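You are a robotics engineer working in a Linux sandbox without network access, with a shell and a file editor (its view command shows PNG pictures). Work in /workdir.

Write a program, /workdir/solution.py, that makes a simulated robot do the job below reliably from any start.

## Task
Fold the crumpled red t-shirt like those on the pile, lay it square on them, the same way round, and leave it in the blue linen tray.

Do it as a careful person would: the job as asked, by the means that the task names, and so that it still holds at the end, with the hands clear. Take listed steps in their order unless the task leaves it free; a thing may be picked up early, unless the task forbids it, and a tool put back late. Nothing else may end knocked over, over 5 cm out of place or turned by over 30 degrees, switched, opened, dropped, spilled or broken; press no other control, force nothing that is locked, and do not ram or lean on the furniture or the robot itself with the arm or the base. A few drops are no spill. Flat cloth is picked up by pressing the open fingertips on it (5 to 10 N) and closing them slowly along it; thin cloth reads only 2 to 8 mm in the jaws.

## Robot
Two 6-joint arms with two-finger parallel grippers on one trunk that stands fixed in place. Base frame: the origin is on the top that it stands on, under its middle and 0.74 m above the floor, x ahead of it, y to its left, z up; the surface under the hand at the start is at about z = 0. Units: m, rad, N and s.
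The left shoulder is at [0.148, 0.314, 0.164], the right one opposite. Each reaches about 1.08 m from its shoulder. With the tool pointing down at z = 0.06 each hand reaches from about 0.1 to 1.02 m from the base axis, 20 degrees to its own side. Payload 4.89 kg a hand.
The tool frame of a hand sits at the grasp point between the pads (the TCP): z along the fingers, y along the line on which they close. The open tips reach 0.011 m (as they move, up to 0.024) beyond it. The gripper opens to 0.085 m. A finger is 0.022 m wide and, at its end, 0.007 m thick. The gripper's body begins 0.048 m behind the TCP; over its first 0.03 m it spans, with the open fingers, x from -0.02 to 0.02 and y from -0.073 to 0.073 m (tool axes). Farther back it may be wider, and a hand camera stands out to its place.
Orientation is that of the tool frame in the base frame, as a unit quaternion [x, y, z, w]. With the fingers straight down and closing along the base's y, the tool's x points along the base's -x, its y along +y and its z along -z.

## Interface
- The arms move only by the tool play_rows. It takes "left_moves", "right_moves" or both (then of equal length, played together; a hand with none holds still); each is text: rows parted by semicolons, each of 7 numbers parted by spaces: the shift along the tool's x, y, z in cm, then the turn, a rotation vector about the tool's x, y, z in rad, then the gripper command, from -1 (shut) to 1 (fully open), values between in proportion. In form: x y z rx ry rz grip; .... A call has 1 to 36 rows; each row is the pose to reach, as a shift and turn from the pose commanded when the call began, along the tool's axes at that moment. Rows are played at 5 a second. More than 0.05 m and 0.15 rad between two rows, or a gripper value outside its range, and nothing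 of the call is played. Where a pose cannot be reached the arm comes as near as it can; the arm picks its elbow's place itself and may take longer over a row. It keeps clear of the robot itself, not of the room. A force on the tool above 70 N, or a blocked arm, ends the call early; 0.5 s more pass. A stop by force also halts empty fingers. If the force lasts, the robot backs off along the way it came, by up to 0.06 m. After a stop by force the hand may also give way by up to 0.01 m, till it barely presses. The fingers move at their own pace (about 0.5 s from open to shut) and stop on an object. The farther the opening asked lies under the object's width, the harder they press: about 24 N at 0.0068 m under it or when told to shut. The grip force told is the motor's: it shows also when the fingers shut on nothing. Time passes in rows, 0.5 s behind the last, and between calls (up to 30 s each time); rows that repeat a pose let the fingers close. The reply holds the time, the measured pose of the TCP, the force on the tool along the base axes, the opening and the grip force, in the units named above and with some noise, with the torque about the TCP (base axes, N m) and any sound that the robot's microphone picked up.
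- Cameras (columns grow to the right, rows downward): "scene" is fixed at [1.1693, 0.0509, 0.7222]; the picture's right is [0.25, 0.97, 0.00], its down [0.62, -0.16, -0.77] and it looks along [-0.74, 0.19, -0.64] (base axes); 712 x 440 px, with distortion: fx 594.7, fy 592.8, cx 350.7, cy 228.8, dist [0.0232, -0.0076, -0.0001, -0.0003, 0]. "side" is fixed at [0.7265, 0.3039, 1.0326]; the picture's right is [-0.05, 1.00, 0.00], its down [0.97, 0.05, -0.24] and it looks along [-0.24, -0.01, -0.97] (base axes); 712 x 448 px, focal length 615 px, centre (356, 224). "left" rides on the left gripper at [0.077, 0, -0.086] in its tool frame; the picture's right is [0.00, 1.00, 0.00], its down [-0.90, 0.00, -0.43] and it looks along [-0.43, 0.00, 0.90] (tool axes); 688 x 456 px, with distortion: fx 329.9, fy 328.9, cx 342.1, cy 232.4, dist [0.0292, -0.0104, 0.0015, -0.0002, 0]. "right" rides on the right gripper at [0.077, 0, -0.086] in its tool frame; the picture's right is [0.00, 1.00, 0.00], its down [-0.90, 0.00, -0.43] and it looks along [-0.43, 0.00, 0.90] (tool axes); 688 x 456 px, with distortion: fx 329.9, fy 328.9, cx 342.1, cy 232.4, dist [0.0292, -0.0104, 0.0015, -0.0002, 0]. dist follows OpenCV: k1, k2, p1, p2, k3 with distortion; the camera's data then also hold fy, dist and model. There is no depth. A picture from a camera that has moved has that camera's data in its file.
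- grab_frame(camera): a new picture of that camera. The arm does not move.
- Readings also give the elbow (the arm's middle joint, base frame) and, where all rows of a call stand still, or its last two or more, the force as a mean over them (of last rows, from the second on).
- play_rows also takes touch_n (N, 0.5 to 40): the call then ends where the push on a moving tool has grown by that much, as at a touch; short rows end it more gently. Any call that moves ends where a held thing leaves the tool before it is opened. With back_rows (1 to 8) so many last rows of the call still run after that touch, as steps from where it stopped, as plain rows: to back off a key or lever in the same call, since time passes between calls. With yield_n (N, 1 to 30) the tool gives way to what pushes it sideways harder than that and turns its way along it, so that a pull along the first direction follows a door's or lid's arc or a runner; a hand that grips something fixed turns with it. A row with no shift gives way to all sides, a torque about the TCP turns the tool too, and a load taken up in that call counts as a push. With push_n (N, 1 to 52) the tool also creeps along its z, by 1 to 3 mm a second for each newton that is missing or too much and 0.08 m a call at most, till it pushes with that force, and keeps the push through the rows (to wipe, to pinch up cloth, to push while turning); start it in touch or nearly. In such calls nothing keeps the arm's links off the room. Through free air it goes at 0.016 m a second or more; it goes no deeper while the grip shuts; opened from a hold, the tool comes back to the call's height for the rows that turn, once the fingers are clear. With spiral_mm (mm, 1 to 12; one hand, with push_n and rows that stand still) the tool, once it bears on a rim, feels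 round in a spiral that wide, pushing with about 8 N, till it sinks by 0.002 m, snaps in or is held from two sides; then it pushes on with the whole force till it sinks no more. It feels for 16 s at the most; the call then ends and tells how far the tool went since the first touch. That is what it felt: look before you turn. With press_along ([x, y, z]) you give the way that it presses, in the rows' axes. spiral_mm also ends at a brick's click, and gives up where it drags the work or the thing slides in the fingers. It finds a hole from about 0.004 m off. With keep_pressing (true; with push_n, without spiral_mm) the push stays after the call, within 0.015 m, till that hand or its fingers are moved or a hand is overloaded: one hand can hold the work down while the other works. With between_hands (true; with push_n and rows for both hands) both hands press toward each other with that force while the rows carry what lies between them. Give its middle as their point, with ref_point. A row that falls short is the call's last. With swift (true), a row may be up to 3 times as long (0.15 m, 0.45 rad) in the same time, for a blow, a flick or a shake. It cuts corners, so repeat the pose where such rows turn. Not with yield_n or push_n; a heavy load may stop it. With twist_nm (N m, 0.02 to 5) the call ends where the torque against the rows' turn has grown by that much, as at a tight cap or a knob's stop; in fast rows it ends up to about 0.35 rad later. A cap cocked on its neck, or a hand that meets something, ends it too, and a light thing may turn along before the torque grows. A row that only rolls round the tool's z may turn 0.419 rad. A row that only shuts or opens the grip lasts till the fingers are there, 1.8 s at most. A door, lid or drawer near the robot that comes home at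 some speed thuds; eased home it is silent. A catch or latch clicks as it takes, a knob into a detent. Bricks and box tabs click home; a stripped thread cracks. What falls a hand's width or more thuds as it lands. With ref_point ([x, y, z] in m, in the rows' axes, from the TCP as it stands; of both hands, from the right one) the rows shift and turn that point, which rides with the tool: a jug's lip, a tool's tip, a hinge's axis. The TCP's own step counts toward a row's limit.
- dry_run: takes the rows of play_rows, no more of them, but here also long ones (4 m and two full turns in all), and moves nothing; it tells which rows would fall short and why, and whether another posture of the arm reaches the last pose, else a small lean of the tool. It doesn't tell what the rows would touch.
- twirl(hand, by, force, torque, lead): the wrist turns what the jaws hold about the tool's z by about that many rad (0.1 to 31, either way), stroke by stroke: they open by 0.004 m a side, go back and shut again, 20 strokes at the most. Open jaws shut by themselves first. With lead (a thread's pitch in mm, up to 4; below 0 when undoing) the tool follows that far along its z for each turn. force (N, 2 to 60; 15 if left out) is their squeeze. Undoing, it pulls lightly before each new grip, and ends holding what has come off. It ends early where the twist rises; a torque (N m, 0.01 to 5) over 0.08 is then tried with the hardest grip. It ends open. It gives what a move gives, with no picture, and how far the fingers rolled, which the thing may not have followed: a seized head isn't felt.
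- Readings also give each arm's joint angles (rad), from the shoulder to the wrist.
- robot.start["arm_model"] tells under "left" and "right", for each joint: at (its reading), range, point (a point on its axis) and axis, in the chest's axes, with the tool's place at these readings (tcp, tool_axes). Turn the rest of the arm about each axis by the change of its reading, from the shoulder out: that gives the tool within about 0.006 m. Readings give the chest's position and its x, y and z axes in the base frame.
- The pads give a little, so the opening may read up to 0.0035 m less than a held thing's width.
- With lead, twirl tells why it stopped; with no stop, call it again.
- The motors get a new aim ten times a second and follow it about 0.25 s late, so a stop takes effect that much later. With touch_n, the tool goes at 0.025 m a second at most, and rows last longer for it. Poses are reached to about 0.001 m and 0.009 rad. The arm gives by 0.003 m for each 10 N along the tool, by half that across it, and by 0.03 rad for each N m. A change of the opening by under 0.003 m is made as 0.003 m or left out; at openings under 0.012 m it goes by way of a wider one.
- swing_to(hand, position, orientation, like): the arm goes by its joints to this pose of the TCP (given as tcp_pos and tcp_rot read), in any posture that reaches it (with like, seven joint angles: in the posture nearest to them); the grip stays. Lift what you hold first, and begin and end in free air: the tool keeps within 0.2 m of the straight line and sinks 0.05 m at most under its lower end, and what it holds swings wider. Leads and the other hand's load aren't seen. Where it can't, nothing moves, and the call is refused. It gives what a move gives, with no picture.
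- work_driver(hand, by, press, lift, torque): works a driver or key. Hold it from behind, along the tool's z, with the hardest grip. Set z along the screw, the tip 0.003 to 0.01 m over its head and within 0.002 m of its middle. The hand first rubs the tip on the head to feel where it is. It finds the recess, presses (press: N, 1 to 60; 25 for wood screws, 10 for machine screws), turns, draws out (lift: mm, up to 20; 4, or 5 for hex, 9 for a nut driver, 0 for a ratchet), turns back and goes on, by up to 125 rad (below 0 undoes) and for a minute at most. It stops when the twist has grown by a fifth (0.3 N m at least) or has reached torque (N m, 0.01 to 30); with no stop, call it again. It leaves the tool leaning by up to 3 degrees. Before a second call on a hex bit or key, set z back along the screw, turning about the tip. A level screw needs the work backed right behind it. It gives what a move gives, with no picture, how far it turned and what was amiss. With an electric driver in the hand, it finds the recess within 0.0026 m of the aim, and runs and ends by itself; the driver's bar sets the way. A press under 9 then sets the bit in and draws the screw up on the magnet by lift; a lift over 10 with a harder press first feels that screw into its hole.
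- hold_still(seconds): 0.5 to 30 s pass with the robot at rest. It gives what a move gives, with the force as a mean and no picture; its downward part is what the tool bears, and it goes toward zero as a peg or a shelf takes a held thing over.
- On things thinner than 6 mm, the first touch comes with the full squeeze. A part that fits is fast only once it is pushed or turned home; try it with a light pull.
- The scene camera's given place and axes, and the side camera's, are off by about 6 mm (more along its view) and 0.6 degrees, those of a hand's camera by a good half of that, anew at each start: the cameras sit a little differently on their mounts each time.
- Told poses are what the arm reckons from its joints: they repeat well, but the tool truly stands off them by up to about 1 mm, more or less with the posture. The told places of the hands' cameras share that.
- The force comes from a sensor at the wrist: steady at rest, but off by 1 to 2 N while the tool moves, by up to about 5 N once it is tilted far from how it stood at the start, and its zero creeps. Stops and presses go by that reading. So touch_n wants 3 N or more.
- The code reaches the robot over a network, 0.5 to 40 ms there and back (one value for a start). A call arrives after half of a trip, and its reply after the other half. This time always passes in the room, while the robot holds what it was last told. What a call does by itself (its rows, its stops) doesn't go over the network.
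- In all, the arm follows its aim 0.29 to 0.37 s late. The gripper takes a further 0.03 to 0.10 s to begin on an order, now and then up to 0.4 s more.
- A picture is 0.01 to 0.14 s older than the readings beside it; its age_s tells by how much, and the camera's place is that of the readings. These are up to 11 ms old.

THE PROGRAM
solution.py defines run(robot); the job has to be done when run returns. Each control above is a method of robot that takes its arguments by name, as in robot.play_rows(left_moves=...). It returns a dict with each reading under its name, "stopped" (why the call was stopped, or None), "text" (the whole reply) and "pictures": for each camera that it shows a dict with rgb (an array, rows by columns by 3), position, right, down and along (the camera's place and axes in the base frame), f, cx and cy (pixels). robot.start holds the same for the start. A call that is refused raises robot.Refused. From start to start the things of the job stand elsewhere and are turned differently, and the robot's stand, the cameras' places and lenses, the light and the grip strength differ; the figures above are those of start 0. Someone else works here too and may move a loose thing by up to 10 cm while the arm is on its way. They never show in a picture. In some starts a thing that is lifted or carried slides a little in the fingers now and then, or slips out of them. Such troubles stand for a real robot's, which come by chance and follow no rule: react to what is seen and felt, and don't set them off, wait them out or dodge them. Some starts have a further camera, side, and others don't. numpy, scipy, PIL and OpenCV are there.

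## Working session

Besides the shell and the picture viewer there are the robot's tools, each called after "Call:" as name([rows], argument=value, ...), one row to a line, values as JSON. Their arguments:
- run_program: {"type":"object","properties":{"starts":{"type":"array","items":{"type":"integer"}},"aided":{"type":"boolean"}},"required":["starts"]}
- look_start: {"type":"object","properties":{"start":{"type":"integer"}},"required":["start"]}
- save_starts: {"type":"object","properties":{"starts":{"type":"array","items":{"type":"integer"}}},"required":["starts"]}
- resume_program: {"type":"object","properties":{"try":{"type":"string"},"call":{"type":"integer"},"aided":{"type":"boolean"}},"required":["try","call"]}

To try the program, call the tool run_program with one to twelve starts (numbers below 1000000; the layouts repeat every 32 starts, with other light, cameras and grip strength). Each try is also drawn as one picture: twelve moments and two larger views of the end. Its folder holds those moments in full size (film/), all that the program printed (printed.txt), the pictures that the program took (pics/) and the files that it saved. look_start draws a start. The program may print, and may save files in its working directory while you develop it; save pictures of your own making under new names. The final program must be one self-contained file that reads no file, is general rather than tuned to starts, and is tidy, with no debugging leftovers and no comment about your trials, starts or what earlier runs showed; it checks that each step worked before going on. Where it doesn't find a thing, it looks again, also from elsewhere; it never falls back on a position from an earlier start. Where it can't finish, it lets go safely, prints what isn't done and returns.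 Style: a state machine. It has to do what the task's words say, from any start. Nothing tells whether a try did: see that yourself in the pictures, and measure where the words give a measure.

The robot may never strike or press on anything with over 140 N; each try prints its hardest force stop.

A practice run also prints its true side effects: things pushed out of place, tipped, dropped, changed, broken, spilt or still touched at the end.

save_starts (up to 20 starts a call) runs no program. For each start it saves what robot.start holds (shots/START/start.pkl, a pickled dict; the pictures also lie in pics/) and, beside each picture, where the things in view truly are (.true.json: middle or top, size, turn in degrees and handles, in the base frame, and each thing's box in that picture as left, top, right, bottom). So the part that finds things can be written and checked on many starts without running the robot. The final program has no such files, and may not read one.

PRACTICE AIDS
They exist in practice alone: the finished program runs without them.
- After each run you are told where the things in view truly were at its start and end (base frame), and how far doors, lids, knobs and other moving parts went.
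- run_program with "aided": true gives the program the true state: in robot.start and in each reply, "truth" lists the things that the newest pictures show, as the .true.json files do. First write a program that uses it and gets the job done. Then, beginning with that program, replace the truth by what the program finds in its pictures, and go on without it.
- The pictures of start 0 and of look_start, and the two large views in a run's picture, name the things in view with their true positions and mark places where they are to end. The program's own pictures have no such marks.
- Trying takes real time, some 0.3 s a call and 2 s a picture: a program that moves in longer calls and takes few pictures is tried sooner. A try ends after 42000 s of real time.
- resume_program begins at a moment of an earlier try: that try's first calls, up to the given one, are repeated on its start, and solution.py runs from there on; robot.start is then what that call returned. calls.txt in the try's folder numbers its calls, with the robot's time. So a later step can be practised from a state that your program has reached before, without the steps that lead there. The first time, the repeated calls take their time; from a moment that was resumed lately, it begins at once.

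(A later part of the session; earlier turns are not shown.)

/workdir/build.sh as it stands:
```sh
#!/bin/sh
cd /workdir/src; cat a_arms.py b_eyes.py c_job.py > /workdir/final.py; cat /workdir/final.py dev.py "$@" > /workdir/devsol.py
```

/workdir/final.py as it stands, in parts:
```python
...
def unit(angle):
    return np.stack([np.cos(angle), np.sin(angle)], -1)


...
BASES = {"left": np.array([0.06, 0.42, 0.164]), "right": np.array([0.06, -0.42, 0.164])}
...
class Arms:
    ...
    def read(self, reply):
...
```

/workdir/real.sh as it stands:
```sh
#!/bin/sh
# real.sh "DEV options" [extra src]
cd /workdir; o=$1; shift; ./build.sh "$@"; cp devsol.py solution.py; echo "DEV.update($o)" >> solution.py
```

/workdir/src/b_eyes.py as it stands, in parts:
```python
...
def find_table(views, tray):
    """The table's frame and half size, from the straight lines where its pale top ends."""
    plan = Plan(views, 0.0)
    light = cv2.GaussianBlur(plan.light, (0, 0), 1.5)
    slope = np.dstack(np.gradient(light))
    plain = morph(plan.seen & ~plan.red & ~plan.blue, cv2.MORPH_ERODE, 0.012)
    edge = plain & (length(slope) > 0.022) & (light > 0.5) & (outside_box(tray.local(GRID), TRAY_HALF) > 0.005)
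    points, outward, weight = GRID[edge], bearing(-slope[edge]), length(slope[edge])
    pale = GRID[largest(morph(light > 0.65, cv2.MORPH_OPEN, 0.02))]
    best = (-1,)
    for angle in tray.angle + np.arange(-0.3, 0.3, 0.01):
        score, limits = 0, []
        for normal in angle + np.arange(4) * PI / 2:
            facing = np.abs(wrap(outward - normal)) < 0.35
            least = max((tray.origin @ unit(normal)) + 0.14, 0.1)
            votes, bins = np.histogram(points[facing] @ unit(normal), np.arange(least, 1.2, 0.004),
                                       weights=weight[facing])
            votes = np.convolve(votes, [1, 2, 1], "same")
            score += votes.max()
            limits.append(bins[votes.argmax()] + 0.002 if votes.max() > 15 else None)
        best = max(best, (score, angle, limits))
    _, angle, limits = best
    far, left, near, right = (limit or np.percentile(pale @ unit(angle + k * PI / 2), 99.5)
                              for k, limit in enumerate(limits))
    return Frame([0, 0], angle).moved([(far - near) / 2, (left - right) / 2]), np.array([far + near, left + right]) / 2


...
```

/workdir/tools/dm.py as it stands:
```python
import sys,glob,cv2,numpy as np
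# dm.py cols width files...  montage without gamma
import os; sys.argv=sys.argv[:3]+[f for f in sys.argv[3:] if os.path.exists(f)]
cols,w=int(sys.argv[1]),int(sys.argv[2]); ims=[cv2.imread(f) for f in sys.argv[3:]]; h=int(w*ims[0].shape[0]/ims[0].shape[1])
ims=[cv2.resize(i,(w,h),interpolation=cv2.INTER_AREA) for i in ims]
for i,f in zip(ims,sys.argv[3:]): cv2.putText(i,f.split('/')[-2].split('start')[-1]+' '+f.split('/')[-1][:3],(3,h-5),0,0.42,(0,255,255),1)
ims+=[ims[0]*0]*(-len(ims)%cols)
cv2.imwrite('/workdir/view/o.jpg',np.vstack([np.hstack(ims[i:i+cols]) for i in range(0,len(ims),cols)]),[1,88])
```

View /workdir/view/o.jpg

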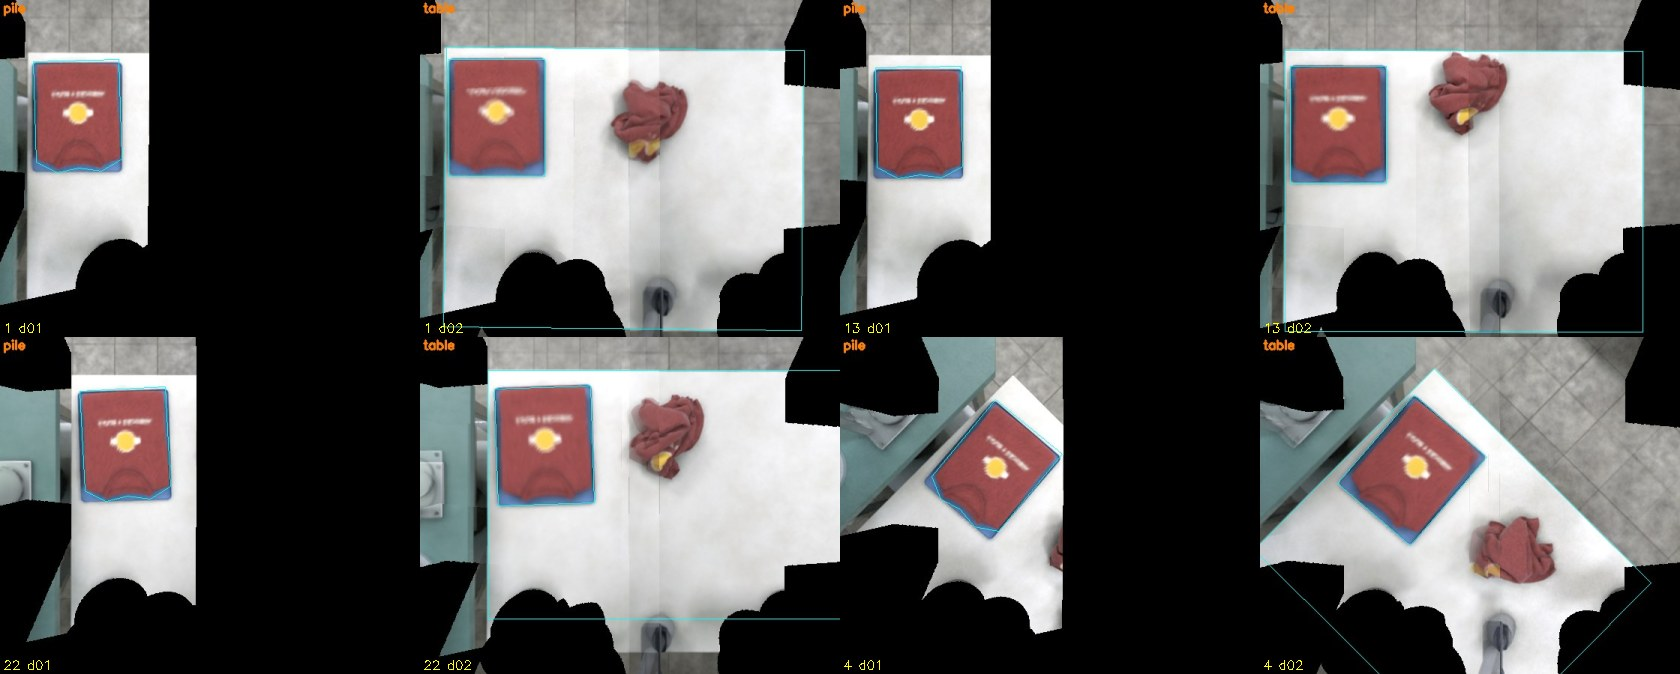

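```bash
cd /workdir; python3 - <<'E'
p='src/b_eyes.py'; s=open(p).read()
s=s.replace("least = max((tray.origin @ unit(normal)) + 0.14, 0.1)","least = max(tray.origin @ unit(normal) + 0.14, *(base[:2] @ unit(normal) + 0.04 for base in BASES.values()))")
open(p,'w').write(s)
E
./real.sh "max_miss=2,states=22,film=1"
```

```text
(no output)
```

Call:
run_program(starts=[22,1,0,13], aided=true)

```text
start 22: the program ran to its end; ended at 205 s after 106 calls; force stops 0; side effects: staff tee is still touched; picture: runs/007_start22/film.png
truly, at the start (base frame, m): blue linen tray inside top [0.608, 0.384, 0.004], turned 92.0 degrees; red staff t-shirt middle [0.64, -0.015, 0.039], its own corners (two of the hem, then the upper outer ends) [[0.769, -0.045, 0.002], [0.688, -0.029, 0.002], [0.646, 0.054, 0.001], [0.732, -0.127, 0.001]], the middle of its top edge [0.519, -0.018, 0.002], 14% lying open; folded staff t-shirt middle [0.609, 0.38, 0.033], turned 93.0 degrees; folded staff t-shirt middle [0.602, 0.382, 0.013], turned 91.0 degrees; blue linen tray middle [0.608, 0.384, 0.005], turned 92.0 degrees; burger press plunger middle [0.49, 0.72, 0.302], slid to -0.0 (shut 0.0, open 0.085)
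truly, at the end (base frame, m): blue linen tray inside top [0.608, 0.384, 0.004], turned 92.0 degrees; red staff t-shirt middle [0.486, 0.046, 0.498], its own corners (two of the hem, then the upper outer ends) [[0.482, 0.053, 0.277], [0.494, 0.285, 0.516], [0.519, 0.253, 0.285], [0.479, -0.387, 0.617]], the middle of its top edge [0.501, -0.108, 0.359], 11% lying open
truly, parts that move: burger press plunger slides from 0 (shut) to 85 (open) mm: -0 at the start, -0 to -0 on the way, -0 at the end

start 1: the program ran to its end; ended at 207 s after 106 calls; force stops 0; side effects: none; picture: runs/007_start1/film.png
truly, at the start (base frame, m): blue linen tray inside top [0.578, 0.546, 0.004], turned 90.0 degrees; red staff t-shirt middle [0.572, 0.05, 0.039], its own corners (two of the hem, then the upper outer ends) [[0.695, 0.002, 0.002], [0.617, 0.029, 0.002], [0.587, 0.117, 0.001], [0.648, -0.074, 0.001]], the middle of its top edge [0.451, 0.063, 0.002], 14% lying open; burger press plunger middle [0.44, 0.87, 0.302], slid to -0.0 (shut 0.0, open 0.085); folded staff t-shirt middle [0.58, 0.543, 0.033], turned 91.0 degrees; folded staff t-shirt middle [0.572, 0.546, 0.013], turned 90.0 degrees; blue linen tray middle [0.578, 0.546, 0.005], turned 90.0 degrees
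truly, at the end (base frame, m): blue linen tray inside top [0.577, 0.548, 0.004], turned 90.0 degrees; red staff t-shirt middle [0.437, 0.01, 0.011], its own corners (two of the hem, then the upper outer ends) [[0.43, -0.347, 0.004], [0.596, -0.232, 0.002], [0.586, 0.19, 0.012], [0.513, 0.081, 0.007]], the middle of its top edge [0.403, 0.229, 0.016], 51% lying open
truly, parts that move: burger press plunger slides from 0 (shut) to 85 (open) mm: -0 at the start, -0 to -0 on the way, -0 at the end

start 0: the program ran to its end; ended at 213 s after 106 calls; force stops 0; side effects: staff tee is still touched; picture: runs/007_start0/film.png
truly, at the start (base frame, m): blue linen tray inside top [0.546, 0.483, 0.004], turned 86.0 degrees; red staff t-shirt middle [0.56, 0.015, 0.039], its own corners (two of the hem, then the upper outer ends) [[0.689, -0.015, 0.002], [0.608, 0.001, 0.002], [0.565, 0.084, 0.001], [0.653, -0.097, 0.001]], the middle of its top edge [0.439, 0.011, 0.002], 14% lying open; burger press plunger middle [0.44, 0.82, 0.302], slid to -0.0 (shut 0.0, open 0.085); folded staff t-shirt middle [0.548, 0.479, 0.033], turned 87.0 degrees; folded staff t-shirt middle [0.54, 0.488, 0.013], turned 85.0 degrees; blue linen tray middle [0.546, 0.483, 0.005], turned 86.0 degrees; salad spinner lid middle [0.155, 0.855, 0.255], turned to -0.0 degrees (shut 0.0, open 105.0); salad spinner basket middle [0.15, 0.855, 0.169], turned to -0.0 degrees (shut 0.0, open 360.0)
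truly, at the end (base frame, m): blue linen tray inside top [0.546, 0.483, 0.004], turned 86.0 degrees; red staff t-shirt middle [0.485, 0.05, 0.52], its own corners (two of the hem, then the upper outer ends) [[0.473, -0.299, 0.503], [0.465, -0.203, 0.368], [0.479, 0.215, 0.361], [0.539, 0.105, 0.417]], the middle of its top edge [0.483, 0.391, 0.614], 16% lying open
truly, parts that move: burger press plunger slides from 0 (shut) to 85 (open) mm: -0 at the start, -0 to -0 on the way, -0 at the end; salad spinner lid turns from 0 (shut) to 105 (open) degrees: -0 at the start, -0 to -0 on the way, -0 at the end; salad spinner basket turns from 0 (shut) to 360 (open) degrees: -0 at the start, -0 to -0 on the way, -0 at the end

start 13: the program ran to its end; ended at 184 s after 100 calls; force stops 0; side effects: staff tee is still touched; picture: runs/007_start13/film.png
truly, at the start (base frame, m): blue linen tray inside top [0.561, 0.542, 0.004], turned 90.0 degrees; red staff t-shirt middle [0.668, 0.123, 0.039], its own corners (two of the hem, then the upper outer ends) [[0.786, 0.063, 0.002], [0.711, 0.098, 0.002], [0.69, 0.189, 0.001], [0.731, -0.008, 0.001]], the middle of its top edge [0.549, 0.149, 0.002], 14% lying open; folded staff t-shirt middle [0.562, 0.539, 0.033], turned 91.0 degrees; folded staff t-shirt middle [0.554, 0.542, 0.013], turned 90.0 degrees; blue linen tray middle [0.561, 0.542, 0.005], turned 90.0 degrees; burger press plunger middle [0.44, 0.87, 0.302], slid to -0.0 (shut 0.0, open 0.085)
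truly, at the end (base frame, m): blue linen tray inside top [0.561, 0.543, 0.004], turned 90.0 degrees; red staff t-shirt middle [0.586, -0.275, 0.056], its own corners (two of the hem, then the upper outer ends) [[0.297, -0.05, 0.002], [0.495, -0.183, 0.022], [0.703, -0.473, 0.252], [0.462, -0.174, 0.005]], the middle of its top edge [0.645, -0.466, 0.023], 30% lying open
truly, parts that move: burger press plunger slides from 0 (shut) to 85 (open) mm: -0 at the start, -0 to -0 on the way, -0 at the end
```

```bash
cd /workdir; rm -f view/o.jpg; for s in 22 1 0 13; do echo "== $s"; grep "STATE\|TROUBLE" runs/007_start$s/log.txt | awk '{printf "%s ", $NF}'; echo; grep "touch_n" runs/007_start$s/log.txt | cut -c1-165 | head -4; tail -1 runs/007_start$s/log.txt; done; python3 tools/dm.py 5 330 runs/007_start22/d0[3-9]*.jpg runs/007_start22/d1[0-2]*.jpg runs/007_start1/d0[3-9]*.jpg runs/007_start1/d1[0-2]*.jpg
```

```text
== 22
survey make_room assess pull_out trail take_far_end trail take_far_end lay_open assess pull_out trail take_far_end lay_open assess spread hand recover make_room assess pull_out trail take_far_end 
 1164s t= 45.4 #26   play touch_n | [0.473, 0.263, 0.638] F[0.1, -2.7, -1.7] g0.0024 | [0.478, -0.271, 0.639] F[-0.1, 3.5, 0.7] g0.0027 STOP stopped in row 10 (left 
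 2091s t= 75.5 #42   play touch_n | [0.473, 0.408, 0.64] F[0.3, -4.1, -1.9] g0.0036 | [0.472, -0.411, 0.64] F[-0.4, 3.6, 0.3] g0.0024
 3429s t=122.6 #64   play touch_n | [0.474, 0.37, 0.642] F[0.1, -3.0, -1.8] g0.0027 | [0.472, -0.381, 0.641] F[0.0, 3.7, 0.4] g0.0041 STOP stopped in row 12 (left ha
 4022s t=149.2 #76   play touch_n | [0.472, 0.286, 0.676] F[0.7, -3.9, -1.8] g0.0036 | [0.472, -0.28, 0.676] F[0.1, 3.6, 0.3] g0.0032 STOP stopped in row 7 (right ha
 5818s t=205.2 #106 END
== 1
survey make_room assess pull_out trail take_far_end trail take_far_end lay_open assess spread hand recover make_room assess pull_out trail take_far_end trail take_far_end lay_open assess spread 
 1283s t= 44.4 #26   play touch_n | [0.472, 0.332, 0.64] F[0.3, -3.8, -0.6] g0.004 | [0.478, -0.333, 0.639] F[0.7, 3.2, 0.1] g0.0043 STOP stopped in row 10 (left han
 2467s t= 76.6 #42   play touch_n | [0.473, 0.4, 0.639] F[0.1, -2.9, -0.5] g0.0049 | [0.475, -0.399, 0.639] F[0.3, 2.1, -0.2] g0.004 STOP stopped in row 12 (right ha
 3110s t=106.8 #54   play touch_n | [0.471, 0.278, 0.677] F[-0.1, -3.3, -0.7] g0.0029 | [0.476, -0.282, 0.677] F[0.4, 2.8, -0.2] g0.0029 STOP stopped in row 8 (right
 4694s t=164.3 #83   play touch_n | [0.471, 0.335, 0.64] F[0.1, -3.8, -0.5] g0.0029 | [0.474, -0.333, 0.639] F[0.4, 2.8, 0.0] g0.0043 STOP stopped in row 10 (left ha
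 5908s t=206.6 #106 END
== 0
survey make_room assess pull_out trail take_far_end lay_open assess pull_out trail take_far_end lay_open assess spread short recover make_room assess pull_out trail take_far_end trail take_far_end 
 1358s t= 50.5 #26   play touch_n | [0.476, 0.386, 0.641] F[-0.4, -3.9, 0.5] g0.0035 | [0.472, -0.386, 0.64] F[-1.3, 2.2, -0.1] g0.0032 STOP stopped in row 10 (left 
 2795s t= 98.9 #48   play touch_n | [0.474, 0.399, 0.642] F[-0.5, -3.1, 0.1] g0.0032 | [0.475, -0.399, 0.642] F[-1.1, 1.9, -0.7] g0.0049 STOP stopped in row 11 (left
 3601s t=132.1 #60   play touch_n | [0.472, 0.279, 0.674] F[-0.3, -5.2, -0.2] g0.0046 | [0.471, -0.291, 0.676] F[-1.5, 2.8, -0.5] g0.0028 STOP stopped in row 6 (left
 5304s t=187.1 #89   play touch_n | [0.474, 0.334, 0.641] F[-0.1, -4.0, -0.2] g0.0046 | [0.478, -0.334, 0.64] F[-1.0, 2.7, 0.2] g0.0038 STOP stopped in row 12 (left 
 6053s t=213.4 #106 END
== 13
survey make_room assess pull_out trail take_far_end trail take_far_end lay_open assess spread pull_out trail take_far_end lay_open short recover make_room assess pull_out trail take_far_end trail 
 1102s t= 42.7 #26   play touch_n | [0.474, 0.35, 0.64] F[-1.0, -3.2, -1.6] g0.0033 | [0.473, -0.351, 0.639] F[-0.1, 3.2, -1.1] g0.0026 STOP stopped in row 12 (left 
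 2010s t= 70.2 #42   play touch_n | [0.469, 0.409, 0.638] F[-0.7, -4.0, -1.3] g0.0036 | [0.473, -0.41, 0.638] F[-0.2, 4.2, -1.6] g0.0023
 3230s t=118.1 #64   play touch_n | [0.474, 0.393, 0.64] F[-0.3, -4.1, -1.4] g0.0026 | [0.479, -0.393, 0.641] F[0.1, 3.2, -1.4] g0.0026 STOP stopped in row 11 (right
 5018s t=173.5 #93   play touch_n | [0.474, 0.306, 0.639] F[-0.4, -3.8, -1.6] g0.004 | [0.474, -0.305, 0.64] F[0.1, 3.4, -1.5] g0.0063 STOP stopped in row 8 (right h
 5365s t=183.9 #100 END
```

View /workdir/view/o.jpg

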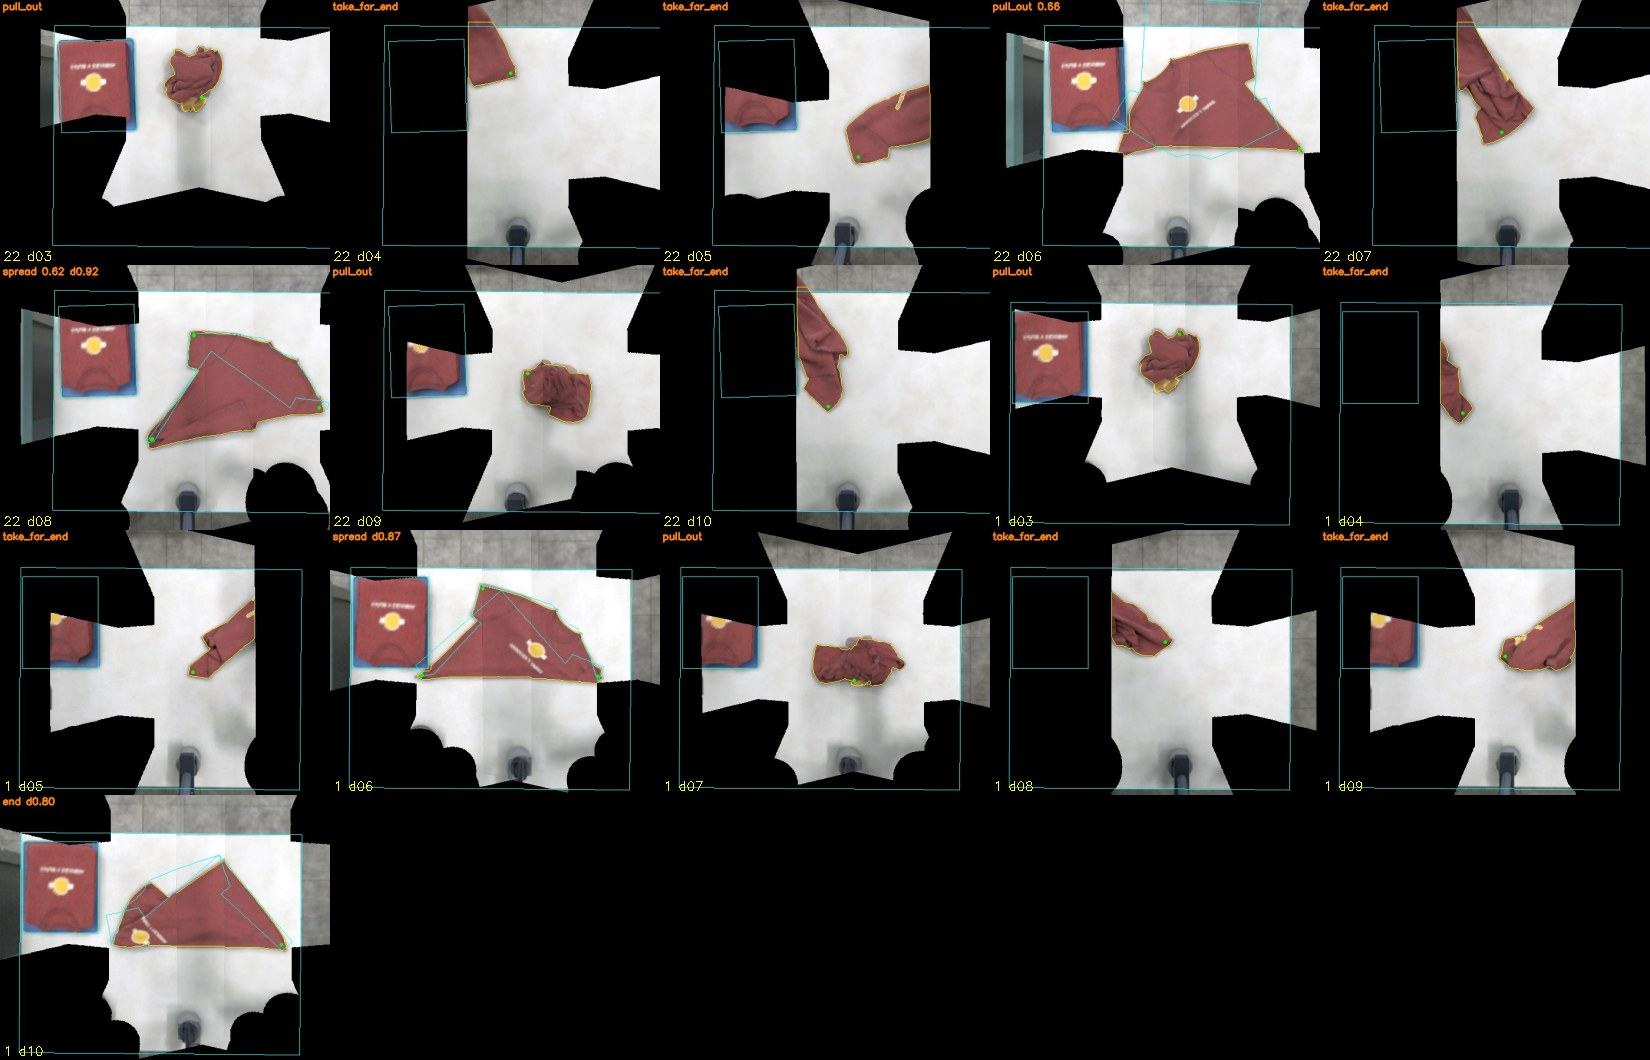

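```bash
cd /workdir; ls; wc -l src/*.py; cat src/a_arms.py
```

```text
build.sh
devsol.py
exp
final.py
pics
real.sh
runs
shots
sim
solution.py
src
start0
tools
view
  411 src/a_arms.py
  330 src/b_eyes.py
  696 src/c_job.py
  104 src/dev.py
 1541 total
"""Fold the crumpled red t-shirt and lay it square on the pile in the linen tray.

The shirt is spread by holding it at two corners and drawing it over the table until it lies flat
on its face. One side is folded in and the hem is brought up to the shoulders. Lifted by the folded
side, it is then let down on the pile in a zigzag that tucks the other side under. Every state
begins with a look, and whatever goes wrong leads back to spreading.
"""
import copy
import itertools
import math
from collections import namedtuple

import cv2
import numpy as np
from scipy.optimize import minimize
from scipy.spatial.transform import Rotation

PI = math.pi


class Trouble(Exception):
    """A step did not do what it should."""


class NoWay(Trouble):
    """The arms cannot make a move."""


# ---------------------------------------------------------------- plane geometry

def unit(angle):
    return np.stack([np.cos(angle), np.sin(angle)], -1)


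def bearing(vector):
    return np.arctan2(vector[..., 1], vector[..., 0])


def length(vector):
    return np.linalg.norm(vector, axis=-1)


def wrap(angle, middle=0.0):
    return (angle - middle + PI) % (2 * PI) - PI + middle


class Frame:
    """A place and heading on the table, or an array of them."""

    def __init__(self, origin, angle):
        self.origin, self.angle = np.asarray(origin, float), angle
        self.x, self.y = unit(angle), unit(angle + PI / 2)

    def world(self, points):
        points = np.asarray(points, float)
        return self.origin + points[..., :1] * self.x + points[..., 1:2] * self.y

    def local(self, points):
        offset = np.asarray(points, float)[..., :2] - self.origin
        return np.stack([(offset * self.x).sum(-1), (offset * self.y).sum(-1)], -1)

    def moved(self, shift):
        return Frame(self.world(shift), self.angle)


def outside_box(points, half):
    """Signed distance from a box that is centred on the origin."""
    excess = np.abs(points) - half
    return length(np.maximum(excess, 0)) + np.minimum(excess.max(-1), 0)


# ---------------------------------------------------------------- the things of the job

TRAY_HALF = np.array([0.195, 0.16])
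TRAY_RIM = 0.009
PILE_HALF = np.array([0.186, 0.143])
PILE_TOP = 0.043
COUNTER_TOP, CLUTTER_TOP = 0.125, 0.4


def off_robot(points):
    """How far points on the table are from the feet of the robot's mast and arms."""
    return np.min([length(points) - 0.05] + [length(points - base[:2]) - 0.08 for base in BASES.values()], 0)


class Room:
    """What the arms have to keep clear of. The tray's x points away from the collars."""

    def __init__(self, cameras):
        self.cameras = np.array(cameras).reshape(-1, 3)
        self.table = self.table_half = self.tray = None
        self.slack = 0.0

    def for_pushing(self):
        """The same room for a hand that has to touch the tray and come close to the counter."""
        room = copy.copy(self)
        room.tray, room.slack = None, 0.035
        return room

    def on_table(self, points):
        return -outside_box(self.table.local(points), self.table_half)

    def off_tray(self, points):
        return outside_box(self.tray.local(points), TRAY_HALF)

    def free(self, points):
        """How far points lie inside the bare part of the table."""
        return np.min([self.on_table(points), self.off_tray(points), off_robot(points)], 0)

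    def clearance(self, centres, radii):
        x, y, z = np.moveaxis(centres, -1, 0)
        gaps = [z, np.hypot(x + 0.1 * z, y) - 0.045]
        gaps += [length(centres - camera) - 0.07 for camera in self.cameras]
        if self.tray is not None:
            gaps.append(np.hypot(np.maximum(self.off_tray(centres) + 0.012, 0), np.maximum(z - PILE_TOP, 0)))
        if self.table is not None:
            beside = self.table_half[1] - self.table.local(centres)[..., 1]
            gaps += [np.maximum(beside + self.slack, z - COUNTER_TOP), np.maximum(beside + 0.08, z - CLUTTER_TOP)]
        return np.min(gaps, 0) - radii


# ---------------------------------------------------------------- the arms

HANDS = ("left", "right")
OTHER = {"left": "right", "right": "left"}
BASES = {"left": np.array([0.06, 0.42, 0.164]), "right": np.array([0.06, -0.42, 0.164])}
UP = np.array([0.0, 0.0, 1.0])
DOWN = Rotation.from_quat([0, 1, 0, 0])
FINGERTIP = 0.022
OPEN, AJAR, SHUT = 1.0, 0.0, -1.0

# A pose is the fingertips' place, the hand's heading, its lean along and across that, and the grip.
YAW, PITCH, ROLL, GRIP = 3, 4, 5, 6
ANY_LEAN = np.array([lean for lean in itertools.product(np.arange(-4, 5) * 0.3, repeat=2)
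                     if math.hypot(*lean) < 1.3])
BOTH_TIPS_DOWN = np.array([(pitch, 0.0) for pitch in np.arange(-5, 6) * 0.2])

Aim = namedtuple("Aim", "point yaw grip leans", defaults=[ANY_LEAN])
Step = namedtuple("Step", "speed aims pause", defaults=[0.0])
Leg = namedtuple("Leg", "poses seconds")

GRIPPER = np.array([[0, 0, -0.07], [0, 0.045, -0.05], [0, -0.045, -0.05], [0.077, 0, -0.09],
                    [0, 0.02, -0.005], [0, -0.02, -0.005]])
RADII = np.repeat([0.075, 0.06, 0.065, 0.048, 0.046, 0.035, 0.028, 0.016], [2, 6, 2, 10, 6, 1, 3, 2])
MOVING = slice(5, -2)


def attitude(poses):
    zero = np.zeros(len(poses))
    turn = Rotation.from_rotvec(np.c_[zero, zero, poses[:, YAW]])
    return turn * Rotation.from_rotvec(np.c_[poses[:, ROLL], -poses[:, PITCH], zero]) * DOWN


def arm_shape(hand, poses):
    """Centres of the spheres that cover the arm, and its leeway at each of its limits (1 is ample)."""
    axes = attitude(poses).as_matrix()
    along, base, inward = axes[:, :, 2], BASES[hand], 1 if hand == "right" else -1
    tcp = poses[:, :3] - FINGERTIP * along - base
    wrist = tcp - 0.242 * along
    radius = np.maximum(length(wrist[:, :2]), 0.134)
    azimuth = bearing(wrist) - inward * np.arcsin(0.1333 / radius)
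    ahead = np.c_[unit(azimuth), 0 * azimuth]
    normal = np.cross(UP, ahead)
    link = np.cross(along, normal)
    spread = length(link)
    link /= spread[:, None] + 1e-9
    offset = inward * normal
    forearm = wrist - 0.0997 * link - 0.1333 * offset
    span = length(forearm)
    bend = np.arccos(np.clip((span ** 2 - 0.425 ** 2 - 0.3922 ** 2) / (2 * 0.425 * 0.3922), -1, 1))
    lift = (np.arctan2((forearm * ahead).sum(1), forearm[:, 2])
            - np.arctan2(0.3922 * np.sin(bend), 0.425 + 0.3922 * np.cos(bend)))
    elbow = 0.425 * (np.sin(lift)[:, None] * ahead + np.cos(lift)[:, None] * UP)
    roll = wrap(np.arctan2((axes[:, :, 1] * link).sum(1), -(axes[:, :, 0] * link).sum(1)), azimuth - poses[:, YAW])
    links = [(0 * offset - 0.1 * UP, 0 * offset, 2), (0.138 * offset, elbow + 0.138 * offset, 6),
             (elbow + 0.07 * offset, elbow, 2), (0.85 * elbow + 0.15 * forearm, forearm, 7),
             (forearm + 0.045 * offset, forearm + 0.133 * offset, 3), (wrist - 0.05 * link, wrist, 2),
             (wrist + 0.04 * along, wrist + 0.15 * along, 4)]
    centres = [np.linspace(start, end, count, axis=1) for start, end, count in links]
    centres.append(tcp[:, None] + GRIPPER @ axes.transpose(0, 2, 1))
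    centres = np.concatenate(centres, 1)
    itself = length(centres[:, -10:, None] - centres[:, None, :6]) - RADII[-10:, None] - RADII[:6]
    leeway = [(0.808 - span) / 0.04, (span - 0.2) / 0.06, (radius - 0.235) / 0.04, (spread - 0.3) / 0.2,
              (2.9 - np.abs(roll)) / 0.4, (itself.min((1, 2)) - 0.03) / 0.04]
    return centres + base, np.stack(leeway, 1)


def arm_gaps(left, right):
    """The least gap between every one of some shapes of the left arm and of the right one."""
    a, b = (shapes.reshape(-1, 3).astype(np.float32) for shapes in (left, right))
    distance = np.sqrt(np.maximum((a * a).sum(1)[:, None] + (b * b).sum(1) - 2 * a @ b.T, 0))
    distance = distance.reshape(len(left), len(RADII), len(right), len(RADII))
    return ((distance - RADII.astype(np.float32)).min(3) - RADII[:, None]).min(1)


def strain(leeway):
    return np.where(leeway < 0, np.inf, 2 * np.clip(1 - leeway, 0, 1) ** 2)


def cheapest(costs, changes):
    """Dynamic programming over a chain of choices; changes holds one matrix for each axis of a cost."""
    totals = [costs[0]]
    for cost, change in zip(costs[1:], changes):
        total = totals[-1]
        for matrix in change:
            total = (total[..., None] + matrix.reshape(len(matrix), *[1] * (total.ndim - 1), -1)).min(0)
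        totals.append(total + cost)
    picks = [np.unravel_index(totals[-1].argmin(), totals[-1].shape)]
    for total, change in zip(totals[-2::-1], changes[::-1]):
        total = total + sum(np.ix_(*[matrix[:, k] for matrix, k in zip(change, picks[-1])]))
        picks.append(np.unravel_index(total.argmin(), total.shape))
    return totals[-1].min(), picks[::-1]


class Course:
    """The leans open to one hand along a chain of aims."""

    def __init__(self, hand, aims, room, extra):
        poses = [np.c_[np.tile([*aim.point, aim.yaw], (len(aim.leans), 1)), aim.leans,
                       np.full(len(aim.leans), aim.grip)] for aim in aims]
        stacked = np.vstack(poses)
        shapes, leeway = arm_shape(hand, stacked)
        gap = room.clearance(shapes[:, MOVING], RADII[MOVING]).min(1)
        cost = strain(leeway).sum(1) + 0.3 * strain(gap / 0.015) + 0.5 * length(stacked[:, PITCH:GRIP]) ** 2
        cost[0] = extra
        cuts = np.cumsum([len(p) for p in poses])[:-1]
        keep = [np.isfinite(c) for c in np.split(cost, cuts)]
        self.cost = np.inf
        if all(k.any() for k in keep):
            self.poses, self.shapes, self.costs = ([part[k] for part, k in zip(np.split(whole, cuts), keep)]
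                                                   for whole in (stacked, shapes, cost))
            self.changes = [0.25 * length(a[:, None, PITCH:GRIP] - b[:, PITCH:GRIP]) ** 2
                            / (length(a[0, :3] - b[0, :3]) + 0.003) for a, b in zip(self.poses, self.poses[1:])]
            self.cost = cheapest(self.costs, [[c] for c in self.changes])[0]


class Arms:
    """Plans and plays moves of both hands."""

    def __init__(self, robot, room):
        self.robot, self.room = robot, room
        self.pose, self.holding = {}, set()
        self.read(robot.start)

    def read(self, reply):
        self.reply = reply
        for hand in HANDS:
            turn = Rotation.from_quat(reply[hand + "_tcp_rot"])
            point = np.array(reply[hand + "_tcp_pos"]) + turn.apply(FINGERTIP * UP)
            _, _, z, w = (turn * DOWN.inv()).as_quat()
            last = self.pose.get(hand, [0, 0, 0, bearing(point - BASES[hand]), 0, 0, OPEN])
            yaw = wrap(2 * math.atan2(z, w), last[YAW])
            roll, pitch, _ = (Rotation.from_rotvec(-yaw * UP) * turn * DOWN.inv()).as_rotvec()
            self.pose[hand] = np.array([*point, yaw, -pitch, roll, last[GRIP]])

    def point(self, hand):
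        return self.pose[hand][:3].copy()

    def gap(self, hand):
        return self.reply[hand + "_finger_gap"]

    def backward(self, hand, distance):
        return attitude(self.pose[hand][None]).apply(-distance * UP)[0]

    def here(self, hand, shift=(0, 0, 0), grip=None):
        pose = self.pose[hand]
        return Aim(pose[:3] + shift, pose[YAW], pose[GRIP] if grip is None else grip, pose[None, PITCH:GRIP])

    def plan(self, *legs, twists=(0.0,), period=PI, loose=(), room=None):
        """Chooses the leans for legs of steps and returns the cost and the legs to follow.

        A hand that holds nothing, or is named as loose, may have one of the twists and any number of
        periods added to its yaws. The others keep the twist that they have toward their first aim.
        """
        steps = [step for leg in legs for step in leg]
        ends = {}
        for hand in HANDS:
            pose = self.pose[hand]
            ends[hand] = [Aim(pose[:3], pose[YAW], pose[GRIP], pose[None, PITCH:GRIP])]
            for step in steps:
                ends[hand].append(step.aims.get(hand, ends[hand][-1]))
        counts = [max(math.ceil(max(length(np.subtract(aims[k + 1].point, aims[k].point)) / 0.14,
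                                    3 if k == 0 else abs(aims[k + 1].yaw - aims[k].yaw) / 0.6, 1))
                      for aims in ends.values()) for k in range(len(steps))]
        bound = self.holding - set(loose)
        options = [self.courses(hand, ends[hand], counts, twists, period, hand in bound, room or self.room)
                   for hand in HANDS]
        best = (np.inf,)
        for left, right in sorted(itertools.product(*options), key=lambda pair: pair[0].cost + pair[1].cost)[:12]:
            if left.cost + right.cost > best[0] - 1:
                break
            costs = [a[:, None] + b + 2 * strain((arm_gaps(p, q) - 0.01) / 0.05) if k else a[:, None] + b
                     for k, (a, b, p, q) in enumerate(zip(left.costs, right.costs, left.shapes, right.shapes))]
            cost, picks = cheapest(costs, list(zip(left.changes, right.changes)))
            if cost < best[0]:
                best = cost, np.array([[p[i], q[j]] for p, q, (i, j) in zip(left.poses, right.poses, picks)])
        if len(best) == 1:
            raise NoWay("the arms cannot make the move")
        return best[0], self.timed(best[1], legs, counts)

    @staticmethod
    def courses(hand, ends, counts, twists, period, bound, room):
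        moved = [aim is not ends[0] for aim in ends]
        if not any(moved):
            turns = [(0.0, 0.0)]
        else:
            first = ends[moved.index(True)]
            if bound:
                turns = [(ends[0].yaw - first.yaw, 0.0)]
            else:
                middle = bearing(np.asarray(first.point) - BASES[hand])
                turns = [(twist + k * period, 2 * abs(twist) + 0.3 * abs(first.yaw + twist + k * period - ends[0].yaw))
                         for twist in twists for k in range(-4, 5)
                         if abs(first.yaw + twist + k * period - middle) < 3.2]
        found = []
        for turn, extra in turns:
            turned = [aim._replace(yaw=aim.yaw + turn * flag) for aim, flag in zip(ends, moved)]
            chain = turned[:1]
            for a, b, count in zip(turned, turned[1:], counts):
                far = length(np.subtract(a.point, b.point)) > 0.06 or abs(a.yaw - b.yaw) > 0.3
                for share in np.arange(1, count) / count:
                    point, yaw = (np.multiply(p, 1 - share) + np.multiply(q, share) for p, q in zip(a[:2], b[:2]))
                    chain.append(Aim(point, yaw, b.grip, np.vstack([ANY_LEAN] * int(far) + [a.leans[:1], b.leans])))
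                chain.append(b)
            found.append(Course(hand, chain, room, extra))
        return [course for course in found if course.cost < np.inf]

    @staticmethod
    def timed(nodes, legs, counts):
        done, counts, result = 0, iter(counts), []
        for leg in legs:
            poses, seconds = [nodes[done]], [0.0]
            for step in leg:
                for _ in range(next(counts)):
                    done += 1
                    change = nodes[done] - poses[-1]
                    turn = length(change[:, YAW:GRIP]).max()
                    seconds.append(max(length(change[:, :3]).max() / step.speed, turn / 1.4, 0.01))
                    poses.append(nodes[done])
                if step.pause:
                    poses.append(poses[-1])
                    seconds.append(step.pause)
            result.append(Leg(np.array(poses), np.cumsum(seconds)))
        return result

    def follow(self, leg, **options):
        count = math.ceil(leg.seconds[-1] / 0.2)
        times = np.arange(1, count + 1) / count * leg.seconds[-1]
        nodes = np.array([[self.pose[hand] for hand in HANDS], *leg.poses[1:]]).reshape(len(leg.poses), -1)
        rows = np.array([np.interp(times, leg.seconds, column) for column in nodes.T]).T.reshape(count, 2, -1)
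        shapes = [arm_shape(hand, rows[:, k])[0] for k, hand in enumerate(HANDS)]
        if np.diag(arm_gaps(*shapes)).min() < -0.005:
            raise NoWay("the arms would meet")
        for first in range(0, count, 36):
            stopped = self.play({hand: rows[first:first + 36, k] for k, hand in enumerate(HANDS)}, **options)
            if stopped:
                return stopped
        if max(length(self.point(hand) - rows[-1, k, :3]) for k, hand in enumerate(HANDS)) > 0.02:
            raise Trouble("an arm fell short")
        return None

    def go(self, *steps, **options):
        self.follow(self.plan(steps, **options)[1][0])

    def play(self, rows, **options):
        """Plays rows of poses for some hands; returns why a touch ended them, if one did."""
        for hand, poses in rows.items():
            poses = np.vstack([self.pose[hand], poses])
            turns = attitude(poses)
            tcp = poses[:, :3] - turns.apply(FINGERTIP * UP)
            back = turns[0].inv()
            table = np.c_[100 * back.apply(tcp - tcp[0]), (back * turns).as_rotvec(), poses[:, GRIP].clip(-1, 1)]
            options[hand + "_moves"] = "; ".join(" ".join(f"{v:.4f}" for v in row) for row in table[1:])
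            if length(np.diff(tcp, axis=0)).max() > 0.049 or (turns[:-1].inv() * turns[1:]).magnitude().max() > 0.145:
                options["swift"] = True
        try:
            reply = self.robot.play_rows(**options)
        except self.robot.Refused as refusal:
            raise NoWay(f"a move was refused: {refusal}") from refusal
        for hand, poses in rows.items():
            self.pose[hand] = poses[-1]
        self.read(reply)
        lost = {hand for hand in self.holding if self.gap(hand) < 0.0012}
        self.holding -= lost
        if lost:
            raise Trouble("the cloth slipped out of the " + " and the ".join(sorted(lost)) + " hand")
        if reply["stopped"] and ("touch_n" not in options or "limit" in reply["stopped"]):
            raise Trouble(reply["stopped"])
        return reply["stopped"]

    def still(self, hands, grips, rises=0.0):
        """Rows that work the fingers and at most raise the hands a little."""
        rows = {hand: np.tile(self.pose[hand], (len(grips), 1)) for hand in hands}
        for poses in rows.values():
            poses[:, GRIP] = grips
            poses[:, 2] += rises
        return rows

    def pinch(self, hands):
        """Presses the open fingertips on the cloth and closes them."""
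        grip = self.pose[hands[0]][GRIP]
        self.play(self.still(hands, [grip] * 3 + [SHUT]), push_n=7)
        caught = {hand for hand in hands if self.gap(hand) > 0.0014}
        self.holding |= caught
        if len(caught) < len(hands):
            raise Trouble("a pinch caught no cloth")

    def release(self, hands=HANDS, rise=0.11):
        """Opens the fingers and raises them clear."""
        self.holding -= set(hands)
        self.play(self.still(hands, [AJAR] * 5, rise * np.array([0, 0.04, 0.27, 0.64, 1])))
```

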